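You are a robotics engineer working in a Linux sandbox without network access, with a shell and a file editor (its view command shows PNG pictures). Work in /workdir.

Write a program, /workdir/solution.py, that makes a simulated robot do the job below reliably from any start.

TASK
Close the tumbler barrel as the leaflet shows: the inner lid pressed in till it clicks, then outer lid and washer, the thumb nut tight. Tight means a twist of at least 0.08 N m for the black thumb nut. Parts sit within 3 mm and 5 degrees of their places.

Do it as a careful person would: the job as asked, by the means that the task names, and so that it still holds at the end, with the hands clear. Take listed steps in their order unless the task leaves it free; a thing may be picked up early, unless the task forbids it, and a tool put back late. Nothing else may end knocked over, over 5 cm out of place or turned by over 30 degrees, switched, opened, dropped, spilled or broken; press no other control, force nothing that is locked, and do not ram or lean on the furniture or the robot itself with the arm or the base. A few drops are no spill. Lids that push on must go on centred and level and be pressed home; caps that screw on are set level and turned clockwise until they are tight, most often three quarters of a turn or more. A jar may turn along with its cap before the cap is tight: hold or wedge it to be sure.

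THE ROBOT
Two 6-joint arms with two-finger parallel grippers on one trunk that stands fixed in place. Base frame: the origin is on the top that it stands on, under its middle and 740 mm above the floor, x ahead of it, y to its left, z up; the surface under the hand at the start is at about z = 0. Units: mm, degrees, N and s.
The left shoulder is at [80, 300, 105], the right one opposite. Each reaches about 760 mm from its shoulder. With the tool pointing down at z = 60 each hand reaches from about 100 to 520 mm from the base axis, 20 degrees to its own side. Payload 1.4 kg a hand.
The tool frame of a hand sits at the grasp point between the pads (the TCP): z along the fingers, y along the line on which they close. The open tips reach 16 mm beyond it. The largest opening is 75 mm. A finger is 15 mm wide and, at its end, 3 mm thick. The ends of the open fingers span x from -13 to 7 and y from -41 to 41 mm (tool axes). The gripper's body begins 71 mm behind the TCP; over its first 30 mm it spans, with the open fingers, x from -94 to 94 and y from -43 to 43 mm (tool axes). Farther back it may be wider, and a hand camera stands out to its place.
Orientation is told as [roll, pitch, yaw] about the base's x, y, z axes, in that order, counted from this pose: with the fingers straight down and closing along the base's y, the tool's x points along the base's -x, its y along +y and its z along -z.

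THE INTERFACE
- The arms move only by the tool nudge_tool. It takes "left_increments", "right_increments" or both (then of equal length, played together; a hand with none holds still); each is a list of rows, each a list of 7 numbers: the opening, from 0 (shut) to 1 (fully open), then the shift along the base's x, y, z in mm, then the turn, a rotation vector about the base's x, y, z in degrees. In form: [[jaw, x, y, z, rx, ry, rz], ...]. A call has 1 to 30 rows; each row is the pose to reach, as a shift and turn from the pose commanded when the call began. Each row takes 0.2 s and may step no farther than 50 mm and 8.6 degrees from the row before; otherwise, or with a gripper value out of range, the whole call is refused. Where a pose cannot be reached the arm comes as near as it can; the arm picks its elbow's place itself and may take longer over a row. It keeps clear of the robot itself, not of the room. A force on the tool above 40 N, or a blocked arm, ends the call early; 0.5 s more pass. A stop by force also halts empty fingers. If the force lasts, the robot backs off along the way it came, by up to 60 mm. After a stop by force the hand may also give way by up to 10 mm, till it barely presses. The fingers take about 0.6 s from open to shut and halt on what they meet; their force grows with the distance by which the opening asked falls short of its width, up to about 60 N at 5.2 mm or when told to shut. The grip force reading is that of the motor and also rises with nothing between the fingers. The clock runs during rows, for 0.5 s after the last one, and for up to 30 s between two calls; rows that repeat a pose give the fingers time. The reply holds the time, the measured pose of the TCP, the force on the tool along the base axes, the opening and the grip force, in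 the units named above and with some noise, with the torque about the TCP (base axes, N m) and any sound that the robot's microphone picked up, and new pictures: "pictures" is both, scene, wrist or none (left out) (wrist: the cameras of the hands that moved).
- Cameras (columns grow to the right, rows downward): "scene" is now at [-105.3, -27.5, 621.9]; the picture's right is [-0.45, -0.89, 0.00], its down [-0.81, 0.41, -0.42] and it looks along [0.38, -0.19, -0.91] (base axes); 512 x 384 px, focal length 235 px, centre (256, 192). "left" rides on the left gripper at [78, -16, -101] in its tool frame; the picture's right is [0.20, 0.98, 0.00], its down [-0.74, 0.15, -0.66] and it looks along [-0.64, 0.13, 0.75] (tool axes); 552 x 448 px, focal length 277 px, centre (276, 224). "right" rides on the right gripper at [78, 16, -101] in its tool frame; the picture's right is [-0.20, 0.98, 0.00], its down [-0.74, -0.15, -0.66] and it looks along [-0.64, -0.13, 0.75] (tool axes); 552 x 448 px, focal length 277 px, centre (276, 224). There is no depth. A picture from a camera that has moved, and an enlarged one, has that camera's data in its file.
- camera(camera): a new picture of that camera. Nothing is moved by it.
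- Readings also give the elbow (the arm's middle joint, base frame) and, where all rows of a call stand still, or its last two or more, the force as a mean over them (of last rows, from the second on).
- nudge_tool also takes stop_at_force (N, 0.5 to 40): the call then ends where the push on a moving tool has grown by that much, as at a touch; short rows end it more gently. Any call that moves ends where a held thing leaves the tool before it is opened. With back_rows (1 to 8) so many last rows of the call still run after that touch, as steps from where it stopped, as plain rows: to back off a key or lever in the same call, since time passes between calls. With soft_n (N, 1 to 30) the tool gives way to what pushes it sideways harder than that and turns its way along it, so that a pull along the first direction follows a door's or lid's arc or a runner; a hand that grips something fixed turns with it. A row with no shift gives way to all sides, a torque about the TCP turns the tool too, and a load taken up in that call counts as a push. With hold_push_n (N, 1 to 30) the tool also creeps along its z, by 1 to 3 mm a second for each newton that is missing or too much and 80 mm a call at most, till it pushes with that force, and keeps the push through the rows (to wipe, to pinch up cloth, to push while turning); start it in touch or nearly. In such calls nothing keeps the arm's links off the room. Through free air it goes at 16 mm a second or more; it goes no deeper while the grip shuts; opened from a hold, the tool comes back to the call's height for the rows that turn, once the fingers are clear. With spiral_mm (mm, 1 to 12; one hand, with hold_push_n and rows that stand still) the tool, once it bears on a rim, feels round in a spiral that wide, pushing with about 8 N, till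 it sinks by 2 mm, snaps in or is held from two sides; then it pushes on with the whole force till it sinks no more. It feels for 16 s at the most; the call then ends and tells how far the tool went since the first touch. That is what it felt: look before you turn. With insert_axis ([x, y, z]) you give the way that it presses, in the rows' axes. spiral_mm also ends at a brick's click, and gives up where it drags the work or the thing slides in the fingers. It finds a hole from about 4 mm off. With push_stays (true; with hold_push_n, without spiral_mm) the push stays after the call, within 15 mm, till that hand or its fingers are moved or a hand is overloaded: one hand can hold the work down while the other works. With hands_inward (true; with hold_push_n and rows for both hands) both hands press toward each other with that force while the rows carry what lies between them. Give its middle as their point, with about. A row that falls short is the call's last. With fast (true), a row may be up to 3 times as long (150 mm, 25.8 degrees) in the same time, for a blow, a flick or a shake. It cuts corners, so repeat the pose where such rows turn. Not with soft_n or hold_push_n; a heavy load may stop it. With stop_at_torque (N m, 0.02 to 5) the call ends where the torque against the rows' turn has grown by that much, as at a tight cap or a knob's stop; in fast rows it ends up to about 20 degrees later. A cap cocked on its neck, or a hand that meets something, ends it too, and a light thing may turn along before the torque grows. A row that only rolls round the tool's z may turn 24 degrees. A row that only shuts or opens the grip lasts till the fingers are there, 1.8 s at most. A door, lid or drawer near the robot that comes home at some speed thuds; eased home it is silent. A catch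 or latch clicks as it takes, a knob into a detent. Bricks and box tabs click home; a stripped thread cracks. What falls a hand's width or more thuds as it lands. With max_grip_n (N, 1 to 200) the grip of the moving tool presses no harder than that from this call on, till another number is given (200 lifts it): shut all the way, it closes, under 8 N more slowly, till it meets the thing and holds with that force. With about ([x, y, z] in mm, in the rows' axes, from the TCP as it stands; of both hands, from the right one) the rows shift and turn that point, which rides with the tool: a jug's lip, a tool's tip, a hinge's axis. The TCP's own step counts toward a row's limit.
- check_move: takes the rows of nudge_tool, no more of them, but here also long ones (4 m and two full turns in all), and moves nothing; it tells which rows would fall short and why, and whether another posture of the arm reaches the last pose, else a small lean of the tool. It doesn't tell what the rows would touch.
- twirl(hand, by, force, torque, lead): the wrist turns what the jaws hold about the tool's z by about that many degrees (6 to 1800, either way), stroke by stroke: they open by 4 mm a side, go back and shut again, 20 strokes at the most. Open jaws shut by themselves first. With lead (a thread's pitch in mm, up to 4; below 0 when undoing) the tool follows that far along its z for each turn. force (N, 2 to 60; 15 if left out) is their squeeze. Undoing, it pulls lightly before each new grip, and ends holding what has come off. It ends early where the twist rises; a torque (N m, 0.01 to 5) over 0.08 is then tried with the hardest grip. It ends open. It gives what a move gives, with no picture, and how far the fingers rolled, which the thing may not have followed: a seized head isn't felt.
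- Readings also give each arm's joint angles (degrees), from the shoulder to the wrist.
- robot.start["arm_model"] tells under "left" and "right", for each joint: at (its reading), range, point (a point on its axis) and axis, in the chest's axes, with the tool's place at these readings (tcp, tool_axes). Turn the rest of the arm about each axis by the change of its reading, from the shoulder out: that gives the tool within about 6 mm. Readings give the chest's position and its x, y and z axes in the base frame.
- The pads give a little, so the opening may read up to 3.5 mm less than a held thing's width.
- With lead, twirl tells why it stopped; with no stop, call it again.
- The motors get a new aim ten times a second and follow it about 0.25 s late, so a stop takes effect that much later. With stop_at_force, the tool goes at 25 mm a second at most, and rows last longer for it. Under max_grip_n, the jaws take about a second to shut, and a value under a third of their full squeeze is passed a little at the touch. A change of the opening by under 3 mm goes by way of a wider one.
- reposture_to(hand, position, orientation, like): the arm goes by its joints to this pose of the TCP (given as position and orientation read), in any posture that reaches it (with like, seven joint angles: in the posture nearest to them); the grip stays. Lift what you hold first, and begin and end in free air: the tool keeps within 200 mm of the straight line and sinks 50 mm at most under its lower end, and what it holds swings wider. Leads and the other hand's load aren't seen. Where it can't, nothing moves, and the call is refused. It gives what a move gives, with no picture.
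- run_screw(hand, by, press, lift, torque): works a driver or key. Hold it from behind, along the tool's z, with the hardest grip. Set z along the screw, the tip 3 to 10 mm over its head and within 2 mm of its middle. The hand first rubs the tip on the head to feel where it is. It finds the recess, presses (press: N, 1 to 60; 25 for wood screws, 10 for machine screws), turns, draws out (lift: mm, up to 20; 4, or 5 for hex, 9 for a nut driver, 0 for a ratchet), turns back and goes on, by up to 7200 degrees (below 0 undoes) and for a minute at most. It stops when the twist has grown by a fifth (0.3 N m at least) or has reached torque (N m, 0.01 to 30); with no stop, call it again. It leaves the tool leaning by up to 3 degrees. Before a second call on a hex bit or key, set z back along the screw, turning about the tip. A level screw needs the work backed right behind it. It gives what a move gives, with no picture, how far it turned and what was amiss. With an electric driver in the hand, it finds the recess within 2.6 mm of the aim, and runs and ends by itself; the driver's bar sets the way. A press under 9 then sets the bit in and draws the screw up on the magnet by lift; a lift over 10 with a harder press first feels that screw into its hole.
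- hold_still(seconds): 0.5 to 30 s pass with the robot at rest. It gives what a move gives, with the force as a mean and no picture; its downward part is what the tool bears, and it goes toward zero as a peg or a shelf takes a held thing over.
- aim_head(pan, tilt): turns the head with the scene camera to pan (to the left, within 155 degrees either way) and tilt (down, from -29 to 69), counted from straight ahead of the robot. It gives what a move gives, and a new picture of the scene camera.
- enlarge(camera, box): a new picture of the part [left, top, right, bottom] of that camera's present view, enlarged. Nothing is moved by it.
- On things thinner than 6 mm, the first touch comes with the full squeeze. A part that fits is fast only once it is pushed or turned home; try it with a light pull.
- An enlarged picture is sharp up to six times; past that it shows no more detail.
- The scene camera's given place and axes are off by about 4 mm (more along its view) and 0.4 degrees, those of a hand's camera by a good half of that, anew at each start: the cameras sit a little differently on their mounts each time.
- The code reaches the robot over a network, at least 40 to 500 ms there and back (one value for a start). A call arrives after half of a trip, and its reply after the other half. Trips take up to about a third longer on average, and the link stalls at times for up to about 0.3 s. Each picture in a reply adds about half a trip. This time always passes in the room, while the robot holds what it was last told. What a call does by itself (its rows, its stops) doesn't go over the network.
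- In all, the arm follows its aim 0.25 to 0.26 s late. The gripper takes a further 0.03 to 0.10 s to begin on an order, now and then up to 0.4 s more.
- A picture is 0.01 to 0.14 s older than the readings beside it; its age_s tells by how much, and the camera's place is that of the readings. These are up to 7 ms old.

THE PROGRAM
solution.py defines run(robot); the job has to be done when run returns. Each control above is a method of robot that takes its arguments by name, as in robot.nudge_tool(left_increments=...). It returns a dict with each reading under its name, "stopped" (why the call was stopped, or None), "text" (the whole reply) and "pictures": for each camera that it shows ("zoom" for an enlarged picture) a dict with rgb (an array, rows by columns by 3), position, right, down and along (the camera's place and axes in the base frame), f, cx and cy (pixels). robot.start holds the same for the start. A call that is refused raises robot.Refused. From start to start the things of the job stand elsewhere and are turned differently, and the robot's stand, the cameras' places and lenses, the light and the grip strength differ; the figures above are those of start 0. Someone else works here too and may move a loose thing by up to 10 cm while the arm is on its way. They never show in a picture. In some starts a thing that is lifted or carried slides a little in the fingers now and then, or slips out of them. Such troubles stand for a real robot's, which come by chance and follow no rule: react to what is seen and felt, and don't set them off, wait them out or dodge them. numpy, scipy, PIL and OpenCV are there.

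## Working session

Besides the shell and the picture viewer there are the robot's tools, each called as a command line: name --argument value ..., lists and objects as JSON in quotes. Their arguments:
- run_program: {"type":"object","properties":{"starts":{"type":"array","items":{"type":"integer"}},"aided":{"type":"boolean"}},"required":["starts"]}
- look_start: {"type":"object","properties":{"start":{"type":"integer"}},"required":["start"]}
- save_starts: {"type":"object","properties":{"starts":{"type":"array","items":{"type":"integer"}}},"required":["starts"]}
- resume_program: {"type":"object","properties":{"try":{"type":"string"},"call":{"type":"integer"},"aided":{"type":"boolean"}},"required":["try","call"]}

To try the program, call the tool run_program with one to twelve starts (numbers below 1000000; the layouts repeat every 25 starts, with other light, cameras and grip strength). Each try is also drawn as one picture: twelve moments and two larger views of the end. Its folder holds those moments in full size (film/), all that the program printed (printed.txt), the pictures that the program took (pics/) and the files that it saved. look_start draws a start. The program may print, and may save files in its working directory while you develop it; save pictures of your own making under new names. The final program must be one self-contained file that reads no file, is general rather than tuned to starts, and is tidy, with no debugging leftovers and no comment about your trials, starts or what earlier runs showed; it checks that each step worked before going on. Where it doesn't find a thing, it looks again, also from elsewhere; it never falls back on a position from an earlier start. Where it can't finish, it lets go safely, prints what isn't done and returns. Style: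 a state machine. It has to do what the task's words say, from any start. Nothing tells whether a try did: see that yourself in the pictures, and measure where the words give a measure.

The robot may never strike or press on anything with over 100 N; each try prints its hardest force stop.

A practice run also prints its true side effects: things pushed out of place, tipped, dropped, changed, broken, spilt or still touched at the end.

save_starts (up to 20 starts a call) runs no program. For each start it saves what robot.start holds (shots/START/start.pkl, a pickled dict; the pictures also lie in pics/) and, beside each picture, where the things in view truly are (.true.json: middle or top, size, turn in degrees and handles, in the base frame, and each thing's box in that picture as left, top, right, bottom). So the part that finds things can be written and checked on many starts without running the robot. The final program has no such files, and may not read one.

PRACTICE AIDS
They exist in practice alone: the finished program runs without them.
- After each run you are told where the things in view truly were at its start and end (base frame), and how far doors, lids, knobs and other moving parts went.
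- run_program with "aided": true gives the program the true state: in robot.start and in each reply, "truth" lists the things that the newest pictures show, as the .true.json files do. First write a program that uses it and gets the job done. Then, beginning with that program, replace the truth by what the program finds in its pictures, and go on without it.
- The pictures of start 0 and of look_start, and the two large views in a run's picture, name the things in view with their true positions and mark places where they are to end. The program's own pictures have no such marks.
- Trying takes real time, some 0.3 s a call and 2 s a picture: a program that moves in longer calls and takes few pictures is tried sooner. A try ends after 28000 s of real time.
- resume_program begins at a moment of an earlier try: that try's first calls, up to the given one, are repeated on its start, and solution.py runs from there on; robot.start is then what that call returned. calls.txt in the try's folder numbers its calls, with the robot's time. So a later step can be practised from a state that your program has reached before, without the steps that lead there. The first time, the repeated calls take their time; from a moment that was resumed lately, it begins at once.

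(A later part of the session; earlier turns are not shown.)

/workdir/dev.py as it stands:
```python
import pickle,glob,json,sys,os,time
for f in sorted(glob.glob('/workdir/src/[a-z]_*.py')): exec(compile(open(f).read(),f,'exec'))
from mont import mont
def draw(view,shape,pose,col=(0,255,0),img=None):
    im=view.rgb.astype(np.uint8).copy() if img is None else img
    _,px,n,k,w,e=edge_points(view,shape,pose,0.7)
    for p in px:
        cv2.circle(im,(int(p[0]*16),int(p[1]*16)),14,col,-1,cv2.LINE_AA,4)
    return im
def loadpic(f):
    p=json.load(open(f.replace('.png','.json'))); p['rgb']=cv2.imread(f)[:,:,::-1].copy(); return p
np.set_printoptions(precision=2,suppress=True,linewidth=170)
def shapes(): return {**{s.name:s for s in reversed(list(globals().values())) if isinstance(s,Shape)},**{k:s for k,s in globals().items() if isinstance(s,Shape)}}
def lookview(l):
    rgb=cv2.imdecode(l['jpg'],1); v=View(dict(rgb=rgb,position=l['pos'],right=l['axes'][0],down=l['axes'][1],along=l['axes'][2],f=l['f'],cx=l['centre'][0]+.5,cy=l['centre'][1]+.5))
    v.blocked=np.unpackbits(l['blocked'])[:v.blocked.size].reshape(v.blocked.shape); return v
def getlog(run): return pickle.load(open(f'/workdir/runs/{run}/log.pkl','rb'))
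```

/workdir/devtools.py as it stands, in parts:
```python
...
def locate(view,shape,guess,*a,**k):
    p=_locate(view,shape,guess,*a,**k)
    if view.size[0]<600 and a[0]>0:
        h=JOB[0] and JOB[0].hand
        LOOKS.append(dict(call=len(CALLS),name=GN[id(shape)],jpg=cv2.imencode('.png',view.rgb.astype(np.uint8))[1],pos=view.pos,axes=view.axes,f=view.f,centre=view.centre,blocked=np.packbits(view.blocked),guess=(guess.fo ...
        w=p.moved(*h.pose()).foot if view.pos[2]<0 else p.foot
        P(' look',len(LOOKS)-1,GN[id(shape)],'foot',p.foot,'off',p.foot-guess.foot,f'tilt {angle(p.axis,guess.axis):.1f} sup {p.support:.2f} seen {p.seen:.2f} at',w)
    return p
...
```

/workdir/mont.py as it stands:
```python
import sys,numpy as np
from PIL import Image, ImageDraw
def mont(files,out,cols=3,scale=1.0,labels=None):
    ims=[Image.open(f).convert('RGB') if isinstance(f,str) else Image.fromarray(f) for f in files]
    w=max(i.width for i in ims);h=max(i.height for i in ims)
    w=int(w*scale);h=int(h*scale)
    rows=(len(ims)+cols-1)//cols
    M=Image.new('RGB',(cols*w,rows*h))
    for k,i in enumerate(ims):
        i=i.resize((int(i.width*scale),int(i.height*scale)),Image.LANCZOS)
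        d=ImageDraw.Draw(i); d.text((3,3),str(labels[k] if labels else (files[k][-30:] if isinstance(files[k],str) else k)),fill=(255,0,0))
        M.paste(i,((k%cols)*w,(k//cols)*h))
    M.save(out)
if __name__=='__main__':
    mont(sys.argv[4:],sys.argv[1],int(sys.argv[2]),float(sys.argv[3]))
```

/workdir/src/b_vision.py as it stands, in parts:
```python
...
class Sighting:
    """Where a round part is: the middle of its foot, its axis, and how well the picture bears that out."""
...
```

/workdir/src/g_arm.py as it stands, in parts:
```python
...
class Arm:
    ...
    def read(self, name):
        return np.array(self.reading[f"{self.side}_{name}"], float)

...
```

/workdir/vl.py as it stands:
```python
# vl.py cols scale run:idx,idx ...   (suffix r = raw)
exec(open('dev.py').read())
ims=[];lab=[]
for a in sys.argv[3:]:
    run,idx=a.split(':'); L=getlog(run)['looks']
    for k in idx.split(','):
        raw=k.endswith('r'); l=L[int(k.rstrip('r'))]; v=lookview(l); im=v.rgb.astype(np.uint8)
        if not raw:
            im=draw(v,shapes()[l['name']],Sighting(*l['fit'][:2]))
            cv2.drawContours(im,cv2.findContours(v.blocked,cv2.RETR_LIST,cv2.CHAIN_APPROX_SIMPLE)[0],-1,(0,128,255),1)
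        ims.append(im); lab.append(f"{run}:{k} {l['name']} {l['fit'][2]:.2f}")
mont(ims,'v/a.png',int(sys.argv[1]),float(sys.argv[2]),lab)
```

run_program --starts '[3,9,11,20,21]' --aided true

```text
start 3: the program ran to its end; ended at 305 s after 260 calls; force stops 1, the hardest at 46 N; side effects: barrel seal is still touched; picture: runs/013_start3/film.png
truly, at the start (base frame, mm): tumbler barrel middle [126.0, -47.0, 40.0], turned -113.0 degrees; outer lid middle [297.0, -297.0, 19.0], turned -64.0 degrees; brass washer middle [227.0, -254.0, 18.0], turned 123.0 degrees; inner lid middle [284.0, -166.0, 31.0], turned 135.0 degrees; black thumb nut middle [432.0, -414.0, 7.0], turned -79.0 degrees; lid board middle [300.0, -266.0, 9.0], turned -57.0 degrees; tumbler barrel leaflet middle [386.0, 11.0, 133.0], turned -51.0 degrees; purple display cloth middle [769.0, -435.0, 16.0], its own corners [[742.0, -444.0, 1.0], [823.0, -519.0, 1.0], [773.0, -512.0, 3.0], [800.0, -359.0, 1.0]], 31% lying open; yellow dusting cloth middle [654.0, -635.0, 21.0], its own corners [[682.0, -577.0, 1.0], [717.0, -674.0, 1.0], [644.0, -680.0, 1.0], [579.0, -561.0, 1.0]], 22% lying open
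truly, at the end (base frame, mm): tumbler barrel middle [169.0, -64.0, 41.0], turned -125.0 degrees; outer lid middle [335.0, -271.0, 19.0], turned -64.0 degrees; brass washer middle [227.0, -254.0, 18.0], turned 123.0 degrees; inner lid middle [170.0, -64.0, 91.0], turned 176.0 degrees; tumbler barrel leaflet middle [386.0, 11.0, 133.0], turned -51.0 degrees; lid board middle [300.0, -266.0, 9.0], turned -57.0 degrees
Trouble: the inner lid does not click
Trouble: the barrel is not where it was
Trouble: the right arm fell short
Trouble: the right arm fell short
Trouble: the right arm fell short
Trouble: the right arm fell short
Trouble: the right arm fell short
Trouble: the right arm fell short
Trouble: the inner lid is not in the hand as it should be
Trouble: the inner lid is not in the hand as it should be
Trouble: the right arm fell short
Trouble: the right arm fell short
Trouble: the right arm was stopped on its way: stopped in row 2 (right hand): the force on the tool passed its limit at 46 N (the readings are from after the stop); the commanded pose is now the measured one
Not done: the inner lid pressed in, the outer lid put on, the washer put on, the thumb nut tightened

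start 9: the program ran to its end; ended at 330 s after 185 calls; force stops 0; side effects: none; picture: runs/013_start9/film.png
truly, at the start (base frame, mm): tumbler barrel middle [183.0, -90.0, 40.0], turned 154.0 degrees; outer lid middle [326.0, -329.0, 19.0], turned -129.0 degrees; inner lid middle [320.0, -169.0, 31.0], turned 133.0 degrees; black thumb nut middle [304.0, -431.0, 16.0], turned -79.0 degrees; lid board middle [306.0, -295.0, 9.0], turned -46.0 degrees; tumbler barrel leaflet middle [370.0, 7.0, 133.0], turned -48.0 degrees; purple display cloth middle [769.0, -435.0, 16.0], its own corners [[742.0, -444.0, 1.0], [823.0, -519.0, 1.0], [773.0, -512.0, 3.0], [800.0, -359.0, 1.0]], 31% lying open; yellow dusting cloth middle [654.0, -635.0, 21.0], its own corners [[682.0, -577.0, 1.0], [717.0, -674.0, 1.0], [644.0, -680.0, 1.0], [579.0, -561.0, 1.0]], 22% lying open
truly, at the end (base frame, mm): tumbler barrel middle [183.0, -90.0, 40.0], turned 154.0 degrees; outer lid middle [183.0, -90.0, 84.0], turned -82.0 degrees; black thumb nut middle [304.0, -431.0, 16.0], turned -79.0 degrees; lid board middle [306.0, -295.0, 9.0], turned -46.0 degrees; tumbler barrel leaflet middle [370.0, 7.0, 133.0], turned -48.0 degrees
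Trouble: the outer lid is not where it was
Trouble: the washer cannot be brought to the barrel
Trouble: the washer cannot be brought to the barrel
Trouble: the washer cannot be brought to the barrel
Trouble: the washer cannot be brought to the barrel
Trouble: the washer cannot be brought to the barrel
Trouble: the washer cannot be brought to the barrel
Trouble: the washer cannot be brought to the barrel
Trouble: the washer cannot be brought to the barrel
Trouble: the washer cannot be brought to the barrel
Not done: the washer put on, the thumb nut tightened

start 11: the program ran to its end; ended at 744 s after 461 calls; force stops 0; side effects: none; picture: runs/013_start11/film.png
truly, at the start (base frame, mm): tumbler barrel middle [124.0, -107.0, 40.0], turned -42.0 degrees; outer lid middle [405.0, -278.0, 19.0], turned -41.0 degrees; inner lid middle [257.0, -188.0, 31.0], turned 141.0 degrees; black thumb nut middle [335.0, -387.0, 16.0], turned 20.0 degrees; lid board middle [311.0, -310.0, 9.0], turned -30.0 degrees; tumbler barrel leaflet middle [400.0, 14.0, 133.0], turned -42.0 degrees; purple display cloth middle [769.0, -435.0, 16.0], its own corners [[742.0, -444.0, 1.0], [823.0, -519.0, 1.0], [773.0, -512.0, 3.0], [800.0, -359.0, 1.0]], 31% lying open; yellow dusting cloth middle [654.0, -635.0, 21.0], its own corners [[682.0, -577.0, 1.0], [717.0, -674.0, 1.0], [644.0, -680.0, 1.0], [579.0, -561.0, 1.0]], 22% lying open
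truly, at the end (base frame, mm): tumbler barrel middle [130.0, -108.0, 40.0], turned -52.0 degrees; outer lid middle [131.0, -108.0, 84.0], turned 9.0 degrees; black thumb nut middle [130.0, -108.0, 104.0], turned -90.0 degrees; lid board middle [311.0, -310.0, 9.0], turned -30.0 degrees; tumbler barrel leaflet middle [400.0, 14.0, 133.0], turned -42.0 degrees
Trouble: the thumb nut does not go in
Trouble: the thumb nut does not go in
Trouble: the thumb nut does not go in
Trouble: the nut does not get tight
EXC

start 20: the program ran to its end; ended at 175 s after 127 calls; force stops 0; side effects: none; picture: runs/013_start20/film.png
truly, at the start (base frame, mm): tumbler barrel middle [194.0, 238.0, 40.0], turned 19.0 degrees; outer lid middle [185.0, -139.0, 19.0], turned 169.0 degrees; brass washer middle [122.0, -33.0, 18.0], turned 95.0 degrees; inner lid middle [216.0, 29.0, 31.0], turned 39.0 degrees; black thumb nut middle [71.0, 89.0, 7.0], turned -74.0 degrees; purple display cloth middle [386.0, -501.0, 16.0], its own corners [[361.0, -488.0, 1.0], [365.0, -599.0, 1.0], [334.0, -558.0, 3.0], [462.0, -469.0, 1.0]], 31% lying open; tumbler barrel leaflet middle [444.0, 85.0, 133.0], turned -91.0 degrees; lid board middle [181.0, -79.0, 9.0], turned -85.0 degrees; yellow dusting cloth middle [163.0, -562.0, 21.0], its own corners [[224.0, -541.0, 1.0], [181.0, -633.0, 1.0], [125.0, -586.0, 1.0], [163.0, -456.0, 1.0]], 22% lying open
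truly, at the end (base frame, mm): tumbler barrel middle [194.0, 238.0, 40.0], turned 18.0 degrees; outer lid middle [194.0, 238.0, 84.0], turned -34.0 degrees; brass washer middle [122.0, -33.0, 18.0], turned 95.0 degrees; inner lid middle [194.0, 238.0, 90.0], turned 69.0 degrees; black thumb nut middle [71.0, 89.0, 7.0], turned -74.0 degrees; tumbler barrel leaflet middle [444.0, 85.0, 133.0], turned -91.0 degrees; lid board middle [181.0, -79.0, 9.0], turned -85.0 degrees; purple display cloth middle [386.0, -501.0, 16.0], its own corners [[361.0, -488.0, 1.0], [365.0, -599.0, 1.0], [334.0, -558.0, 3.0], [462.0, -469.0, 1.0]], 31% lying open; yellow dusting cloth middle [163.0, -562.0, 21.0], its own corners [[224.0, -541.0, 1.0], [181.0, -633.0, 1.0], [125.0, -586.0, 1.0], [163.0, -456.0, 1.0]], 22% lying open
EXC

start 21: the program ran to its end; ended at 815 s after 479 calls; force stops 0; side effects: none; picture: runs/013_start21/film.png
truly, at the start (base frame, mm): tumbler barrel middle [245.0, -227.0, 40.0], turned -165.0 degrees; outer lid middle [568.0, -103.0, 19.0], turned -14.0 degrees; brass washer middle [414.0, -198.0, 18.0], turned 175.0 degrees; inner lid middle [358.0, -128.0, 31.0], turned -9.0 degrees; black thumb nut middle [480.0, -289.0, 7.0], turned -130.0 degrees; lid board middle [469.0, -147.0, 9.0], turned -5.0 degrees; tumbler barrel leaflet middle [319.0, 96.0, 133.0], turned 2.0 degrees
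truly, at the end (base frame, mm): tumbler barrel middle [253.0, -231.0, 40.0], turned 173.0 degrees; outer lid middle [252.0, -231.0, 84.0], turned -39.0 degrees; inner lid middle [252.0, -232.0, 91.0], turned -44.0 degrees; black thumb nut middle [252.0, -232.0, 103.0], turned -79.0 degrees; lid board middle [469.0, -147.0, 9.0], turned -5.0 degrees; tumbler barrel leaflet middle [319.0, 96.0, 133.0], turned 2.0 degrees
Trouble: the thumb nut does not go in
EXC
```

```bash
cd /workdir; grep -v "^\[[0-9]*\]  look" runs/013_start3/log.txt | cut -c1-260 | head -40; echo; tail -12 runs/013_start20/log.txt | cut -c1-200; tail -8 runs/013_start11/log.txt | cut -c1-200;  tail -8 runs/013_start21/log.txt | cut -c1-200
```

```text
[0] == survey inner lid right t=0
[11] {'barrel': [126.0, -48.0, 0.0], 'inner lid': [284.0, -167.0, 9.0], 'outer lid': [294.0, -296.0, 9.0], 'thumb nut': [428.0, -413.0, 0.0], 'washer': [226.0, -253.0, 17.0]} [ 298.5 -265.5  122.4]
[11] == choose inner lid right t=10
[22] tilt 0 aside None err [ 0.28 -0.63  0.2   5.74 -1.17 -1.13 -1.73 -1.83  1.59 -2.76]
[22] == choose inner lid right t=45
[22] tilt 0 aside None err [ 0.28 -0.63  0.2   5.74 -1.17 -1.13 -1.73 -1.83  1.59 -2.76]
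[22] == pick inner lid right t=45
[29] lowered, left 0.2 tcp [ 283.24 -167.39   29.69] roll -4 F [-0.5 -0.5  0.5] M [ 0.01  0.03 -0.01] w 38.1
[33] == carry inner lid right t=59
[38] == insert inner lid right t=64
[51] lowered, left 16.2 tcp [126.11 -47.26 103.02] roll 2 F [0.4 3.3 2.9] M [-0.02 -0.14  0.03] w 16.7
[53] STOP stopped in row 2 (right hand): it sank and bears again, or is held from two sides; the commanded pose is now the measured one
[53] HEARD snap
[53] SPIRAL 368.0] | right joints allow a turn about the tool's z of: [120.0, -120.0] | the right tool went since the first touch: [-1.4, 0.2, -9.5] | chest position: [-0.1, -0.0, 105.0] | chest axes: [[1.0, 0.0, 0.0], [0.0, 1.0, 0.0], [0.0, 0.0, 1.0]] | head 
[56] lowered, left 6.1 tcp [124.64 -47.04  92.94] roll 1 F [1.  3.7 6.8] M [0.03 0.27 0.01] w 16.7
[56] == press inner lid right t=85
[66] TROUBLE the inner lid does not click
[66] == recover inner lid right t=96
[70] == survey inner lid right t=102
[80] {'barrel': [126.0, -47.0, 1.0], 'outer lid': [332.0, -270.0, 9.0], 'thumb nut': [428.0, -413.0, 0.0], 'washer': [226.0, -253.0, 17.0]} [ 298.5 -265.5  122.4]
[80] == carry inner lid right t=105
[83] TROUBLE the barrel is not where it was
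[83] == recover inner lid right t=119
[83] == survey inner lid right t=119
[111] {'outer lid': [332.0, -270.0, 9.0], 'thumb nut': [428.0, -413.0, 0.0], 'washer': [226.0, -253.0, 17.0]} [ 298.5 -265.5  122.4]
[111] == sweep inner lid right t=123
[120] TROUBLE the right arm fell short
[120] == recover inner lid right t=157
[120] == survey inner lid right t=157
[121] TROUBLE the right arm fell short
[121] == recover inner lid right t=161
[121] == survey inner lid right t=161
[145] {'outer lid': [332.0, -270.0, 9.0], 'thumb nut': [428.0, -413.0, 0.0], 'washer': [671.0, -532.0, 6.0]} [ 298.5 -265.5  122.4]
[145] == sweep inner lid right t=162
[146] TROUBLE the right arm fell short
[146] == recover inner lid right t=183
[146] == survey inner lid right t=183
[174] {'outer lid': [332.0, -270.0, 9.0], 'thumb nut': [428.0, -413.0, 0.0], 'washer': [226.0, -253.0, 17.0]} [ 298.5 -265.5  122.4]
[174] == sweep inner lid right t=185
[183] TROUBLE the right arm fell short

                      ~~~~~~~~~~~^^^^^^
  File "solution.py", line 1743, in extra
    q=h.viewpoint(room.barrel,B,unlike=seen,lowest=30+25*k); seen.append(q); h.travel(q); P('EXTRA')
                                                                             ~~~~~~~~^^^
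  File "solution.py", line 862, in travel
    corners = [self.joints, *self.plan(goal, ignore)]
                             ~~~~~~~~~^^^^^^^^^^^^^^
  File "solution.py", line 800, in plan
    need = min(0.6 * self.margin, self.clearance(np.array([start, goal]), ignore).min() - 3)
                                                 ~~~~~~~~^^^^^^^^^^^^^^^
ValueError: setting an array element with a sequence. The requested array has an inhomogeneous shape after 1 dimensions. The detected shape was (2,) + inhomogeneous part.

    r=f(self)
  File "solution.py", line 1585, in screw
    nut = hand.release()
  File "solution.py", line 1207, in release
    (shape, held), self.load = self.load, None
    ^^^^^^^^^^^^^
TypeError: cannot unpack non-iterable NoneType object

  File "solution.py", line 1558, in let_go
    self.hand.release()
    ~~~~~~~~~~~~~~~~~^^
  File "solution.py", line 1207, in release
    (shape, held), self.load = self.load, None
    ^^^^^^^^^^^^^
TypeError: cannot unpack non-iterable NoneType object
```

```bash
cd /workdir && sed -n '/== choose washer/,$p' runs/013_start21/log.txt | sed 's/foot \[[^]]*\] off/off/; s/  */ /g' | grep -v "EXTRA\|SPIRAL\|choose\|^\[[0-9]*\] tilt" | cut -c1-190 | head -120
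```

```text
[161] look 29 WITH_OUTER off [-0.61 0.31 0.97] tilt 0.1 sup 0.83 seen 1.00 at [ 247.25 -228.69 -1.58]
[163] look 30 WITH_OUTER off [-1.29 0.22 -0.19] tilt 0.4 sup 0.68 seen 1.00 at [ 246.33 -227.58 -0.37]
[165] look 31 WITH_OUTER off [ 0.2 -0.11 0.19] tilt 0.0 sup 0.82 seen 1.00 at [ 246.56 -228.68 -0.82]
[167] look 32 WITH_OUTER off [-0.5 0.23 0.65] tilt 0.2 sup 0.78 seen 1.00 at [ 247.03 -228.25 -1.03]
[167] == pick washer right t=258
[170] look 33 WASHER off [ 2.01 1.11 -4.27] tilt 6.8 sup 0.76 seen 1.00 at [ 415.26 -200.99 21.15]
[172] look 34 WASHER off [-3.71 -0.69 7.25] tilt 3.3 sup 0.80 seen 1.00 at [ 416.12 -196.39 14.2 ]
[180] lowered, left -0.6 tcp [ 415.63 -196.03 26.62] roll 62 F [-0.5 0.6 -0.9] M [-0.05 0.04 0.01] w 40.0
[184] look 35 WASHER off [-0.22 -0.27 -0.39] tilt 0.4 sup 0.75 seen 0.84 at [ 416.33 -196.18 49.53]
[184] == carry washer right t=281
[186] look 36 WASHER off [ 2.63 0.74 -4.52] tilt 2.6 sup 0.70 seen 0.78 at [ 236.56 -244.88 144.29]
[187] look 37 WITH_OUTER off [ 0.51 -0.52 0.71] tilt 0.3 sup 0.85 seen 0.88 at [ 246.24 -229.53 -1.25]
[189] look 38 WASHER off [ 0.52 0.14 -0.77] tilt 0.4 sup 0.73 seen 0.78 at [ 243.8 -230.98 131.81]
[189] == insert washer right t=290
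[190] look 39 WITH_OUTER off [-2.31 0.34 -0.37] tilt 0.3 sup 0.87 seen 0.92 at [ 248.66 -227.47 -1.1 ]
[191] look 40 STUD_TIP off [ 3.53 -0.53 0.2 ] tilt 0.0 sup 0.46 seen 0.63 at [ 243.87 -228.77 110.52]
[196] lowered, left 28.6 tcp [ 250.6 -226.17 121.16] roll -2 F [2.1 0.6 7.6] M [0. 0.07 0.03] w 18.4
[204] lowered, left 15.0 tcp [ 247.49 -226.27 107.54] roll -2 F [ 1.4 -1.3 16.3] M [-0.01 -0.05 0.09] w 18.4
[204] == let_go washer right t=324
[209] == inspect washer right t=331
[210] look 41 WITH_OUTER off [ 0.69 -0.43 -0. ] tilt 0.4 sup 0.86 seen 0.94 at [ 246.02 -229.13 -1.31]
[211] look 42 WASHER off [-0.7 -1.65 0.95] tilt 1.0 sup 0.71 seen 1.00 at [ 248.11 -229.31 90.55]
[214] look 43 WITH_OUTER off [-0.94 0.55 -0.39] tilt 0.2 sup 0.84 seen 0.96 at [ 247.12 -227.57 -0.96]
[215] look 44 WASHER off [ 4.18 -0.03 -2.63] tilt 1.6 sup 0.71 seen 1.00 at [ 243.72 -229.04 98.27]
[217] look 45 WITH_OUTER off [-1.29 0.31 0.11] tilt 0.0 sup 0.80 seen 1.00 at [ 247.37 -229.55 -1.3 ]
[218] look 46 WASHER off [ 3.43 1.13 -3.41] tilt 0.9 sup 0.68 seen 1.00 at [ 246.82 -224.9 98.09]
[220] look 47 WITH_OUTER off [-0.52 -0.67 -0.3 ] tilt 0.3 sup 0.79 seen 1.00 at [ 246.69 -227.71 -0.93]
[221] look 48 WASHER off [ 4.99 1.18 -3.19] tilt 1.3 sup 0.72 seen 1.00 at [ 248.39 -231.5 99.12]
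[223] look 49 WITH_OUTER off [-0.42 -0.06 -0.57] tilt 0.4 sup 0.87 seen 0.99 at [ 246.52 -228.19 -0.7 ]
[224] look 50 WASHER off [ 3.57 0.57 -1.52] tilt 4.1 sup 0.66 seen 1.00 at [ 245.55 -230.63 97.18]
[224] == pick thumb nut right t=351
[227] look 51 NUT off [ 1.08 -0.72 -4.27] tilt 1.7 sup 0.88 seen 1.00 at [ 481.69 -289.44 4.27]
[229] look 52 NUT off [0.46 0.32 0.9 ] tilt 1.7 sup 0.84 seen 1.00 at [ 481.56 -288.76 0.17]
[235] lowered, left -1.9 tcp [ 481.23 -287.46 17.8 ] roll -62 F [-1. -0.9 0.7] M [-0.02 -0.01 -0.02] w 47.6
[239] look 53 NUT off [-1.41 0.09 -1.5 ] tilt 2.7 sup 0.85 seen 0.78 at [ 481.57 -289.47 32.97]
[239] == carry thumb nut right t=375
[241] look 54 NUT off [ 0.04 -0.02 0.08] tilt 0.6 sup 0.82 seen 0.78 at [ 254.41 -229.08 138.84]
[242] look 55 WITH_OUTER off [-1.01 0.13 -0.05] tilt 0.6 sup 0.89 seen 0.91 at [ 247.51 -228.2 -1.2 ]
[244] look 56 NUT off [-0.05 0. 0.05] tilt 0.1 sup 0.85 seen 0.78 at [ 246.87 -227.86 134.73]
[244] == insert thumb nut right t=381
[245] look 57 WITH_OUTER off [ 1.47 -1.1 0.39] tilt 0.8 sup 0.89 seen 0.86 at [ 246.87 -229.03 -1.77]
[246] look 58 STUD_TIP off [ 3.79 -0.58 0.12] tilt 0.0 sup 0.44 seen 0.67 at [ 244.28 -229.5 110.25]
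[255] lowered, left 25.4 tcp [ 247.42 -228.8 129.96] roll -6 F [0.5 1.4 5.2] M [-0.02 -0.06 -0.02] w 26.5
[260] lowered, left 24.1 tcp [ 249.55 -229.65 128.69] roll -5 F [-0.5 1.1 18.8] M [ 0.02 0.14 -0.02] w 26.5
[260] TROUBLE the thumb nut does not go in
[260] == recover thumb nut right t=416
[264] == survey thumb nut right t=422
[270] {'barrel': [248.0, -228.0, -1.0]} [ 468.4 -148.4 175.1]
[270] == carry thumb nut right t=425
[272] look 59 NUT off [-1.3 -0.02 0.37] tilt 0.5 sup 0.85 seen 0.77 at [ 256.51 -221.51 134.14]
[273] look 60 WITH_OUTER off [ 0.9 -0.21 0.85] tilt 0.7 sup 0.87 seen 0.85 at [ 247.26 -228.17 -2.2 ]
[275] look 61 NUT off [ 0.42 0.05 -0.42] tilt 0.5 sup 0.82 seen 0.77 at [ 246.93 -226.9 131.95]
[275] == insert thumb nut right t=434
[276] look 62 WITH_OUTER off [ 0.38 -0.94 0.13] tilt 0.6 sup 0.89 seen 0.85 at [ 247.67 -228.52 -2.12]
[277] look 63 STUD_TIP off [ 2.5 -0.9 0.13] tilt 0.0 sup 0.00 seen 0.00 at [ 245.89 -229.58 110.12]
[287] lowered, left 14.6 tcp [ 244.41 -229.72 118.98] roll -6 F [1.4 2.3 8. ] M [-0.33 0.1 0.02] w 26.0
[287] == screw thumb nut right t=448
[290] wheel 12>96 at 96 tcp [ 250.74 -226.56 114.65] roll 64 F [1.3 1.1 1.2] M [ 0. -0.01 -0.06] w 41.0
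[291] look 64 NUT off [ 2.67 -1.15 -1.92] tilt 0.2 sup 0.77 seen 1.00 at [ 248.09 -231.48 104.84]
[301] wheel 96>-54 at -54 tcp [ 245.83 -229.39 124.25] roll -62 F [2.4 0.6 7.5] M [-0.28 0.33 0.07] w 26.5
[301] ([244.0, -229.0, 109.0], 153.0, 3, [101.0, 117.0]) ([244.0, -227.0, 40.0], -166.0) -22.0 -18.0
[304] wheel -54>96 at 96 tcp [ 249.88 -227.84 124.46] roll 66 F [1.5 1.7 0.4] M [ 0.09 -0.06 -0.05] w 39.6
[305] look 65 NUT off [ 2.3 0.4 -0.95] tilt 0.4 sup 0.78 seen 1.00 at [ 247.39 -233.1 105.98]
[312] wheel 96>-54 at -54 tcp [ 245.24 -230.01 124.21] roll -61 F [1.7 0. 7.2] M [-0.2 0.31 0.06] w 26.9
[312] ([243.0, -229.0, 109.0], 3.0, 3, [101.0, 117.0]) ([244.0, -227.0, 40.0], -166.0) -22.0 -19.0
[315] wheel -54>93 at 93 tcp [ 250.88 -231.16 125.24] roll 64 F [ 0.4 0.1 -0.2] M [ 0.07 -0.03 0. ] w 40.0
[316] look 66 NUT off [ 0.82 -0.39 0.44] tilt 0.6 sup 0.81 seen 1.00 at [ 247.63 -233.08 105.56]
[323] wheel 93>-57 at -57 tcp [ 245.33 -230.79 124.25] roll -64 F [1.7 1.3 8.1] M [-0.28 0.28 0.06] w 26.9
[323] ([243.0, -230.0, 109.0], -147.0, 3, [101.0, 117.0]) ([244.0, -228.0, 40.0], -166.0) -23.0 -19.0
[326] wheel -57>96 at 96 tcp [ 249.66 -231.77 121.89] roll 66 F [1.9 0.6 0.4] M [ 0.02 -0.01 -0.02] w 40.0
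[327] look 67 NUT off [ 0.27 -0.45 0.78] tilt 0.5 sup 0.81 seen 1.00 at [ 247.79 -233.15 104.78]
[333] wheel 96>-54 at -54 tcp [ 245.2 -231.95 123.84] roll -60 F [1.3 1.8 6. ] M [-0.19 0.26 0.08] w 26.5
[333] ([243.0, -230.0, 108.0], 62.0, 3, [101.0, 116.0]) ([244.0, -228.0, 41.0], -167.0) -24.0 -20.0
[336] wheel -54>93 at 93 tcp [ 249.88 -231.75 124.45] roll 64 F [0.9 0.2 1.3] M [ 0.11 -0.01 -0.09] w 39.4
[337] look 68 NUT off [ 1.28 -0.23 0.61] tilt 0.4 sup 0.80 seen 1.00 at [ 247.39 -234.05 104.35]
[343] wheel 93>-57 at -57 tcp [ 245.85 -230.99 123.42] roll -64 F [-0.7 3.1 2.8] M [-0.15 0.15 -0.1 ] w 26.0
[343] ([244.0, -230.0, 108.0], -91.0, 3, [100.0, 115.0]) ([245.0, -228.0, 40.0], -168.0) -24.0 -20.0
[346] wheel -57>96 at 95 tcp [ 250.37 -232.5 124.49] roll 67 F [ 1.3 0.4 -0.1] M [ 0.05 -0.04 -0.04] w 40.0
[347] look 69 NUT off [ 1.01 -0.63 0.39] tilt 0.5 sup 0.80 seen 1.00 at [ 248.06 -234.26 104.13]
[355] wheel 96>-54 at -54 tcp [ 247.01 -232.14 122.21] roll -61 F [0.5 0.8 5.5] M [-0.28 0.27 0.02] w 26.4
[355] ([244.0, -230.0, 107.0], 120.0, 3, [99.0, 115.0]) ([245.0, -229.0, 40.0], -168.0) -25.0 -21.0
[358] wheel -54>93 at 92 tcp [ 251.85 -231.07 123.43] roll 64 F [-0.1 -1.1 0.8] M [ 0.02 0.03 -0.02] w 39.3
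[359] look 70 NUT off [ 0.22 -0.15 0.62] tilt 0.5 sup 0.77 seen 1.00 at [ 247.98 -233.86 103.51]
[367] wheel 93>-57 at -58 tcp [ 247.25 -231.69 122.61] roll -64 F [ 3.6 -0.7 7.3] M [-0.22 0.23 0.01] w 26.5
[367] ([245.0, -230.0, 107.0], -29.0, 2, [99.0, 114.0]) ([245.0, -229.0, 40.0], -168.0) -25.0 -21.0
[370] wheel -58>95 at 95 tcp [ 251.87 -230.07 123.25] roll 66 F [3.3 1.2 1.8] M [-0.04 0.01 -0.08] w 39.4
[371] look 71 NUT off [ 0.53 -0.79 0.37] tilt 0.4 sup 0.76 seen 1.00 at [ 248.32 -233.89 103.23]
[377] wheel 95>-55 at -54 tcp [ 245.69 -232.37 121.72] roll -60 F [2.7 0.6 7.2] M [-0.29 0.31 0.03] w 26.9
[377] ([244.0, -231.0, 107.0], -179.0, 3, [99.0, 115.0]) ([245.0, -229.0, 40.0], -169.0) -25.0 -21.0
[380] wheel -54>93 at 92 tcp [ 251.35 -231.97 123.04] roll 64 F [1.1 1. 0.3] M [ 0.03 -0.03 -0.02] w 40.0
[381] look 72 NUT off [ 1.02 -0.35 0.28] tilt 0.2 sup 0.76 seen 1.00 at [ 248.07 -234.59 102.94]
[389] wheel 93>-57 at -57 tcp [ 246.63 -231.9 121.53] roll -64 F [ 2. -0.2 6.5] M [-0.21 0.3 0.04] w 26.9
[389] ([245.0, -231.0, 106.0], 31.0, 3, [98.0, 114.0]) ([245.0, -229.0, 40.0], -169.0) -25.0 -22.0
[392] wheel -57>96 at 95 tcp [ 250.75 -232.12 122.58] roll 67 F [ 3.2 0.2 -2.6] M [ 0.08 -0.1 0.06] w 40.0
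[393] look 73 NUT off [ 0.81 -0.08 0.51] tilt 0.3 sup 0.75 seen 1.00 at [ 247.93 -234.88 102.48]
[399] wheel 96>-54 at -54 tcp [ 245.99 -232.66 121.53] roll -61 F [2.7 0.7 7.2] M [-0.22 0.36 0.05] w 26.4
[399] ([244.0, -231.0, 106.0], -121.0, 3, [98.0, 113.0]) ([245.0, -229.0, 40.0], -169.0) -26.0 -22.0
[402] wheel -54>93 at 93 tcp [ 250.33 -232.49 120.96] roll 64 F [6.5 1.5 3.2] M [ 0.02 0.08 -0.06] w 39.3
[403] look 74 NUT off [ 0.88 -0.49 0.09] tilt 0.1 sup 0.76 seen 1.00 at [ 248.42 -234.88 102.45]
[414] wheel 93>-57 at -57 tcp [ 245.72 -233.64 120.79] roll -63 F [2.6 1.6 6.5] M [-0.19 0.29 0.03] w 26.0
[414] ([244.0, -232.0, 105.0], 88.0, 3, [97.0, 113.0]) ([245.0, -230.0, 41.0], -170.0) -26.0 -23.0
[417] wheel -58>95 at 95 tcp [ 249.19 -234.2 121.48] roll 67 F [ 2.2 -0.4 0.9] M [ 0.04 -0.02 0.01] w 40.0
[418] look 75 NUT off [ 1.35 -0.98 0.09] tilt 0.1 sup 0.70 seen 1.00 at [ 248.86 -235.92 102.06]
[429] wheel 95>-55 at -54 tcp [ 245.81 -234.38 120.79] roll -61 F [ 4.9 -0.8 8.3] M [-0.26 0.32 0.1 ] w 26.4
[429] ([244.0, -233.0, 105.0], -60.0, 4, [97.0, 113.0]) ([245.0, -231.0, 41.0], -171.0) -27.0 -24.0
[432] wheel -55>92 at 92 tcp [ 249.16 -233.6 120.55] roll 65 F [2. 0.8 2. ] M [-0.01 -0.01 -0.03] w 39.3
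[433] look 76 NUT off [ 0.4 -0.59 0.64] tilt 0.0 sup 0.68 seen 1.00 at [ 248.56 -235.86 101.42]
[441] wheel 92>-58 at -57 tcp [ 246.63 -233.12 121.4 ] roll -63 F [2.7 1.5 5.7] M [-0.26 0.27 0.06] w 26.5
[441] ([245.0, -232.0, 104.0], 151.0, 3, [97.0, 112.0]) ([246.0, -231.0, 40.0], -171.0) -28.0 -24.0
[444] wheel -58>95 at 95 tcp [ 252.56 -234.62 122.47] roll 67 F [3.8 2.7 2.5] M [ 0.05 0.06 -0.03] w 39.4
[445] look 77 NUT off [ 0.67 -1.79 0.71] tilt 0.1 sup 0.68 seen 1.00 at [ 249.68 -237.45 101.26]
[455] wheel 95>-55 at -55 tcp [ 245.84 -234.3 120.15] roll -61 F [2.3 0.7 5.2] M [-0.14 0.31 0.06] w 26.9
[455] ([244.0, -233.0, 104.0], 1.0, 3, [96.0, 112.0]) ([246.0, -232.0, 41.0], -172.0) -29.0 -25.0
[458] wheel -55>92 at 92 tcp [ 251.56 -235.61 120.23] roll 65 F [ 1.1 -0.1 0.3] M [ 0.08 0. -0.03] w 40.0
[459] look 78 NUT off [0.88 0.12 0.62] tilt 0.0 sup 0.66 seen 1.00 at [ 249.03 -237.38 100.51]
[466] STOP stopped in row 11 (right hand): the torque grew by the amount asked; the commanded pose is now the measured one
[466] wheel 92>-58 at 24 tcp [ 246.65 -236.55 119. ] roll 6 F [-0.5 -0.5 0.5] M [-0.07 0.01 0.06] w 26.9
[466] ([246.0, -233.0, 104.0], -66.0, 2, [96.0, 111.0]) ([247.0, -232.0, 40.0], -174.0) -31.0 -27.0
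[469] wheel 24>93 at 92 tcp [ 253.79 -234.97 127.41] roll 66 F [2.1 2.1 0.1] M [-0.04 -0.09 -0.08] w 40.0
[470] look 79 NUT off [ 1.73 -1.95 -0.45] tilt 0.1 sup 0.69 seen 1.00 at [ 250.96 -238.27 100.6 ]
```

```bash
cd /workdir && sed -n '/\[470\] look\|\[470\]  look/,$p' runs/013_start21/log.txt | sed 's/foot \[[^]]*\] off/off/; s/  */ /g' | cut -c1-190 | head -6; echo; grep "lowered\|TROUBLE\|STOP\|HEARD" runs/013_start11/log.txt runs/013_start9/log.txt runs/013_start20/log.txt -h| sed 's/  */ /g' | cut -c1-150 | head -70; grep -A1 "wheel" runs/013_start11/log.txt | grep "(\[" | cut -c1-150; grep "SPIRAL" runs/013*/log.txt | grep -o "went since[^|]*"
```

```text
[470] look 79 NUT off [ 1.73 -1.95 -0.45] tilt 0.1 sup 0.69 seen 1.00 at [ 250.96 -238.27 100.6 ]
[477] STOP stopped in row 3 (right hand): the torque grew by the amount asked; the commanded pose is now the measured one
[477] wheel 93>-57 at 80 tcp [ 254.02 -238.02 120.37] roll 53 F [1.2 0.2 0.5] M [-0.05 0. 0.03] w 26.9
[477] ([251.0, -234.0, 103.0], -79.0, 2, [96.0, 111.0]) ([252.0, -233.0, 40.0], 174.0) -44.0 -39.0
[479] == let_go thumb nut right t=815
[479] Traceback (most recent call last):

[27] lowered, left -1.1 tcp [ 262.25 -181.84 30.64] roll -0 F [-4.8 -2.4 -0.4] M [ 0.05 -0.08 0.04] w 38.1
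[43] lowered, left 18.4 tcp [ 130.14 -101.49 102.93] roll 0 F [2.8 2.9 7. ] M [ 0.18 0.23 -0.06] w 16.7
[45] STOP stopped in row 2 (right hand): it sank and bears again, or is held from two sides; the commanded pose is now the measured one
[49] lowered, left 7.9 tcp [ 130.75 -102.55 92.43] roll 0 F [ 2.5 3.6 10.6] M [ 0.01 -0.02 0. ] w 16.7
[50] HEARD snap
[72] lowered, left 0.1 tcp [ 410.95 -273.58 32.64] roll 2 F [2.9 0.3 1. ] M [-0.02 0.05 0.01] w 48.5
[93] lowered, left 27.7 tcp [ 129.93 -101.33 122.33] roll 0 F [0.4 1.6 6.7] M [-0.07 -0.03 -0.04] w 27.0
[117] lowered, left -0.7 tcp [ 245.88 -327.94 26.61] roll 60 F [ 0.3 -0.6 0.8] M [-0.03 0.03 0.01] w 40.0
[142] lowered, left 8.8 tcp [ 131.34 -103.22 109.25] roll 0 F [ 2.5 1.8 10.6] M [-0.17 0.11 0.03] w 19.0
[168] lowered, left 0.1 tcp [ 340.37 -380.41 29.22] roll -1 F [-0.5 -0.6 1.3] M [ 0.05 -0.01 -0.01] w 47.1
[191] lowered, left 25.2 tcp [ 132.31 -102.65 132.55] roll 10 F [1. 3.7 8.9] M [0.03 0.07 0.01] w 25.8
[196] lowered, left 24.6 tcp [ 130.08 -103.21 131.93] roll 8 F [ 1.4 2.4 15.5] M [ 0.08 -0.18 0.03] w 25.8
[196] TROUBLE the thumb nut does not go in
[222] lowered, left 25.4 tcp [ 132.79 -103.43 136.41] roll -4 F [0.7 1.9 6.8] M [-0.01 -0.01 -0.05] w 25.7
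[227] lowered, left 24.6 tcp [ 130.96 -104.09 135.6 ] roll -4 F [ 0.9 2.8 17.2] M [ 0.11 -0.14 0.05] w 25.7
[227] TROUBLE the thumb nut does not go in
[252] lowered, left 24.9 tcp [ 132.41 -103.22 135.84] roll 1 F [1.6 3.2 9.9] M [ 0.02 0.05 -0.04] w 25.7
[257] lowered, left 24.9 tcp [ 129.88 -103.58 135.82] roll -0 F [ 1.1 2.3 17.2] M [ 0.08 -0.19 0.01] w 25.7
[257] TROUBLE the thumb nut does not go in
[283] lowered, left 14.9 tcp [ 131.04 -105.46 125.97] roll -9 F [-0.6 -0.1 3.5] M [ 0.13 -0.04 0.04] w 25.7
[324] HEARD pop
[450] STOP stopped in row 16 (right hand): the torque grew by the amount asked; the commanded pose is now the measured one
[452] TROUBLE the nut does not get tight
[27] lowered, left -0.6 tcp [ 312.68 -166.04 33.22] roll -45 F [ 0. -0.7 0.2] M [0. 0.04 0.05] w 38.0
[45] lowered, left 18.0 tcp [176.76 -85.9 102.93] roll -1 F [-1.2 -0.1 1.7] M [ 0.14 -0.01 -0.02] w 16.7
[47] STOP stopped in row 2 (right hand): it sank and bears again, or is held from two sides; the commanded pose is now the measured one
[51] lowered, left 7.4 tcp [175.48 -87.73 92.34] roll -1 F [1.4 1.8 8.9] M [-0.12 0.03 -0.02] w 16.7
[53] HEARD snap
[72] TROUBLE the outer lid is not where it was
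[92] lowered, left -0.1 tcp [ 337.54 -264.92 33.56] roll -0 F [2.3 0.7 2.1] M [-0.02 0.02 0.02] w 48.1
[126] lowered, left 9.8 tcp [176.63 -84.27 104.8 ] roll -1 F [-0.2 -1.2 3.8] M [ 0. -0.06 -0.02] w 26.3
[143] TROUBLE the washer cannot be brought to the barrel
[150] TROUBLE the washer cannot be brought to the barrel
[155] TROUBLE the washer cannot be brought to the barrel
[160] TROUBLE the washer cannot be brought to the barrel
[165] TROUBLE the washer cannot be brought to the barrel
[170] TROUBLE the washer cannot be brought to the barrel
[175] TROUBLE the washer cannot be brought to the barrel
[180] TROUBLE the washer cannot be brought to the barrel
[185] TROUBLE the washer cannot be brought to the barrel
[32] lowered, left 0.1 tcp [218.45 23.67 33.26] roll 2 F [-0.1 -0.5 0.8] M [0.04 0.06 0.04] w 37.7
[50] lowered, left 15.4 tcp [196.97 231.48 102.85] roll -1 F [-0.1 -0.1 4.7] M [-0.18 -0.04 -0.01] w 16.8
[52] STOP stopped in row 2 (left hand): it sank and bears again, or is held from two sides; the commanded pose is now the measured one
[56] lowered, left 5.5 tcp [195.6 232.35 93.02] roll -1 F [ 3. -1. 11.] M [ 0.15 0.26 -0.04] w 16.8
[57] HEARD snap
[78] lowered, left -0.4 tcp [ 187.7 -146.29 33.98] roll -104 F [ 0.9 -1.7 2.1] M [ 0.05 0.06 -0.03] w 47.6
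[113] lowered, left 2.0 tcp [197.19 231.98 97.75] roll -1 F [ 1.6 -0.9 6.8] M [0.05 0.05 0.01] w 26.4
[291] ([125.0, -112.0, 109.0], -53.0, 3, [102.0, 117.0]) ([125.0, -109.0, 42.0], -42.0) -177.0 25.0
[303] ([125.0, -111.0, 109.0], 157.0, 2, [101.0, 116.0]) ([125.0, -109.0, 41.0], -43.0) -177.0 25.0
[313] ([126.0, -110.0, 108.0], 7.0, 2, [101.0, 115.0]) ([125.0, -109.0, 41.0], -44.0) -178.0 24.0
[324] ([126.0, -109.0, 108.0], -145.0, 2, [100.0, 115.0]) ([126.0, -108.0, 40.0], -45.0) -179.0 23.0
[335] ([126.0, -109.0, 107.0], 66.0, 2, [100.0, 115.0]) ([126.0, -108.0, 40.0], -45.0) 178.0 23.0
[346] ([127.0, -109.0, 107.0], -82.0, 3, [99.0, 115.0]) ([126.0, -108.0, 40.0], -45.0) 176.0 22.0
[358] ([127.0, -110.0, 107.0], 129.0, 3, [99.0, 115.0]) ([126.0, -108.0, 40.0], -45.0) 177.0 22.0
[368] ([127.0, -110.0, 106.0], -20.0, 3, [99.0, 114.0]) ([126.0, -108.0, 40.0], -45.0) 175.0 22.0
[378] ([126.0, -110.0, 106.0], -169.0, 3, [98.0, 114.0]) ([126.0, -108.0, 40.0], -45.0) 175.0 22.0
[388] ([126.0, -110.0, 106.0], 42.0, 3, [98.0, 114.0]) ([126.0, -108.0, 40.0], -45.0) 174.0 22.0
[397] ([127.0, -110.0, 105.0], -108.0, 3, [97.0, 113.0]) ([126.0, -108.0, 40.0], -45.0) 172.0 22.0
[408] ([127.0, -110.0, 105.0], 102.0, 3, [97.0, 113.0]) ([127.0, -108.0, 40.0], -45.0) 170.0 22.0
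[419] ([127.0, -110.0, 104.0], -47.0, 3, [96.0, 112.0]) ([127.0, -108.0, 40.0], -45.0) 169.0 22.0
[429] ([127.0, -110.0, 104.0], 163.0, 3, [96.0, 112.0]) ([127.0, -108.0, 40.0], -45.0) 168.0 22.0
[440] ([129.0, -110.0, 104.0], 16.0, 4, [96.0, 112.0]) ([129.0, -108.0, 40.0], -50.0) 104.0 10.0
[450] ([130.0, -109.0, 105.0], -90.0, 3, [97.0, 112.0]) ([130.0, -108.0, 40.0], -52.0) -3.0 9.0
went since the first touch: [0.2, -1.2, -9.1] 
went since the first touch: [-1.0, -0.7, -0.1] 
went since the first touch: [-0.6, -1.0, -0.1] 
went since the first touch: [-0.8, -0.8, -0.1] 
went since the first touch: [-0.9, 1.0, -7.9] 
went since the first touch: [-1.1, -1.7, -9.2] 
went since the first touch: [-2.5, -1.1, -6.3] 
went since the first touch: [1.1, 0.0, -0.1] 
went since the first touch: [-1.4, 0.2, -9.5] 
went since the first touch: [-0.8, -1.6, -8.1] 
```

```bash
cd /workdir && grep -h "look.*\(NUT\|WASHER\)" runs/013_start11/log.txt | sed 's/off \[[^]]*\]//; s/  */ /g' | cut -c1-120 | head -24; python3 vl.py 4 0.68 013_start21:33r,34r,36r,40r,42r,44r,51r,52r,56r,64r,70r,79r
```

```text
[110] look 30 WASHER foot [ 5.55 0.17 44.36] tilt 5.5 sup 0.83 seen 1.00 at [ 243.08 -331.78 20.85]
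[112] look 31 WASHER foot [-3.14 -4.63 31.83] tilt 4.5 sup 0.79 seen 1.00 at [ 246.4 -328.31 14.64]
[121] look 32 WASHER foot [3.38 0.35 8.97] tilt 1.1 sup 0.74 seen 0.83 at [ 244.65 -329.8 52.27]
[123] look 33 WASHER foot [3.9 0.45 7.8 ] tilt 3.7 sup 0.78 seen 0.81 at [ 107.44 -110.4 137.41]
[126] look 35 WASHER foot [-0.44 -0.27 13.54] tilt 0.6 sup 0.75 seen 0.86 at [132.67 -96.61 126.84]
[147] look 39 WASHER foot [ 5.64 1.8 42.25] tilt 5.2 sup 0.69 seen 1.00 at [ 130.36 -104.79 96.48]
[151] look 41 WASHER foot [ 4.64 6.11 21.85] tilt 1.7 sup 0.72 seen 1.00 at [ 129.27 -106.59 98. ]
[154] look 43 WASHER foot [ 6.42 8.2 37.38] tilt 4.9 sup 0.64 seen 1.00 at [ 134.02 -104.26 97.64]
[157] look 45 WASHER foot [ 15.02 -11.62 64.73] tilt 0.8 sup 0.72 seen 1.00 at [ 129.65 -100.73 98.96]
[160] look 47 WASHER foot [-4.91 9.66 89.19] tilt 1.2 sup 0.65 seen 1.00 at [ 126.27 -105.8 99.54]
[163] look 48 NUT foot [ 0.27 1.12 58.74] tilt 2.1 sup 0.81 seen 1.00 at [ 338.82 -379.49 12.05]
[165] look 49 NUT foot [ 2.71 -0.32 35.4 ] tilt 0.5 sup 0.83 seen 1.00 at [ 339.46 -380.54 9.78]
[172] look 50 NUT foot [-0.81 0.5 18.58] tilt 1.9 sup 0.86 seen 0.76 at [ 341.15 -379.86 42.83]
[174] look 51 NUT foot [-0.78 0.51 18.53] tilt 0.2 sup 0.86 seen 0.76 at [ 121.1 -105.52 137.62]
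[177] look 53 NUT foot [-0.83 0.5 18.56] tilt 0.2 sup 0.87 seen 0.76 at [ 129.06 -103.71 132.08]
[209] look 56 NUT foot [-0.65 0.24 22.25] tilt 2.2 sup 0.88 seen 0.79 at [125.23 -91.4 139.22]
[212] look 58 NUT foot [-0.62 0.2 22.23] tilt 0.2 sup 0.86 seen 0.78 at [ 133.38 -102.03 134.47]
[239] look 61 NUT foot [-0.67 0.23 22.3 ] tilt 0.3 sup 0.86 seen 0.79 at [ 144.95 -117.37 134.16]
[242] look 63 NUT foot [-0.75 0.19 22.33] tilt 0.6 sup 0.86 seen 0.79 at [ 132.47 -101.79 132. ]
[269] look 66 NUT foot [-0.77 0.1 22.99] tilt 0.5 sup 0.86 seen 0.79 at [129.75 -88.62 137.46]
[272] look 68 NUT foot [-0.55 0.13 22.81] tilt 0.5 sup 0.85 seen 0.78 at [ 128.23 -100.64 132.42]
[287] look 71 NUT foot [ 3.96 6.32 18.06] tilt 0.6 sup 0.73 seen 1.00 at [ 134.29 -105.74 104.63]
[295] look 72 NUT foot [ 1.65 -2.02 19.15] tilt 0.3 sup 0.80 seen 1.00 at [ 134.74 -106.11 104.38]
[307] look 73 NUT foot [ 1.82 0.62 18.95] tilt 0.4 sup 0.80 seen 1.00 at [ 134.69 -105.74 103.56]
```

View /workdir/v/a.png

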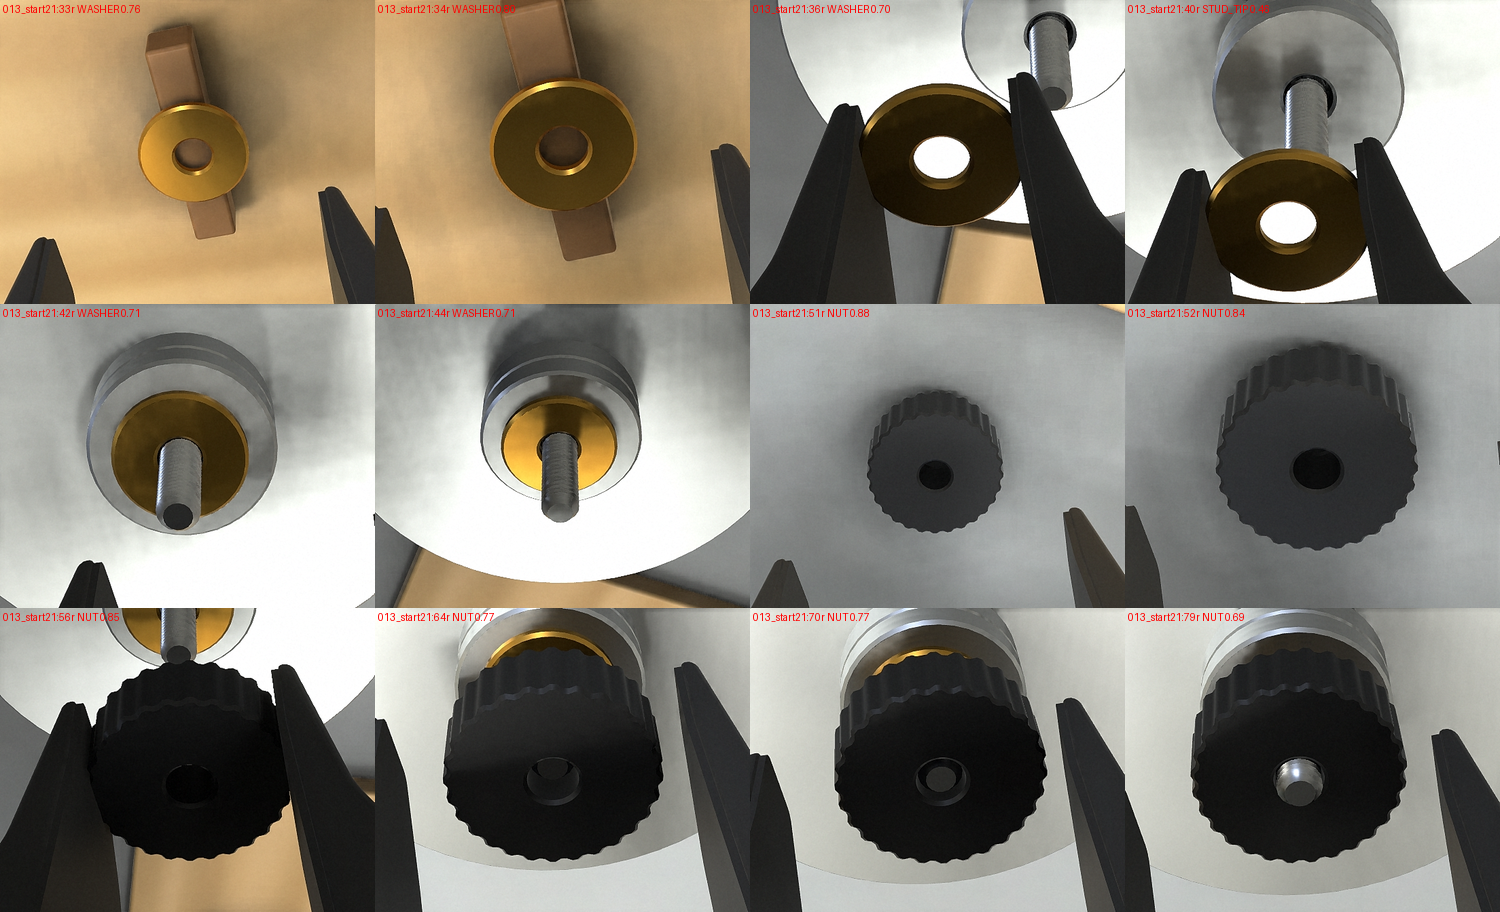

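```bash
cd /workdir && cat > vg.py <<'EOF'
# like vl.py with gamma boost
exec(open('dev.py').read())
ims=[];lab=[]
for a in sys.argv[3:]:
    run,idx=a.split(':'); L=getlog(run)['looks']
    for k in idx.split(','):
        l=L[int(k.rstrip('rn'))]; v=lookview(l); im=(255*(v.rgb/255)**0.45).astype(np.uint8); sh=shapes()[l['name']]; p=Sighting(*l['fit'][:2]); s=l['fit'][2]
        if k.endswith('n'): p=locate(v,sh,Sighting(*l['guess']),*l['args']); s=p.support
        if not k.endswith('r'): im=draw(v,sh,p,img=np.ascontiguousarray(im))
        ims.append(im); lab.append(f"{run}:{k} {l['name']} {s:.2f}")
mont(ims,'v/a.png',int(sys.argv[1]),float(sys.argv[2]),lab)
EOF
python3 vg.py 3 0.92 013_start21:52,56,64 013_start11:49,58,72
```

```text
(no output)
```

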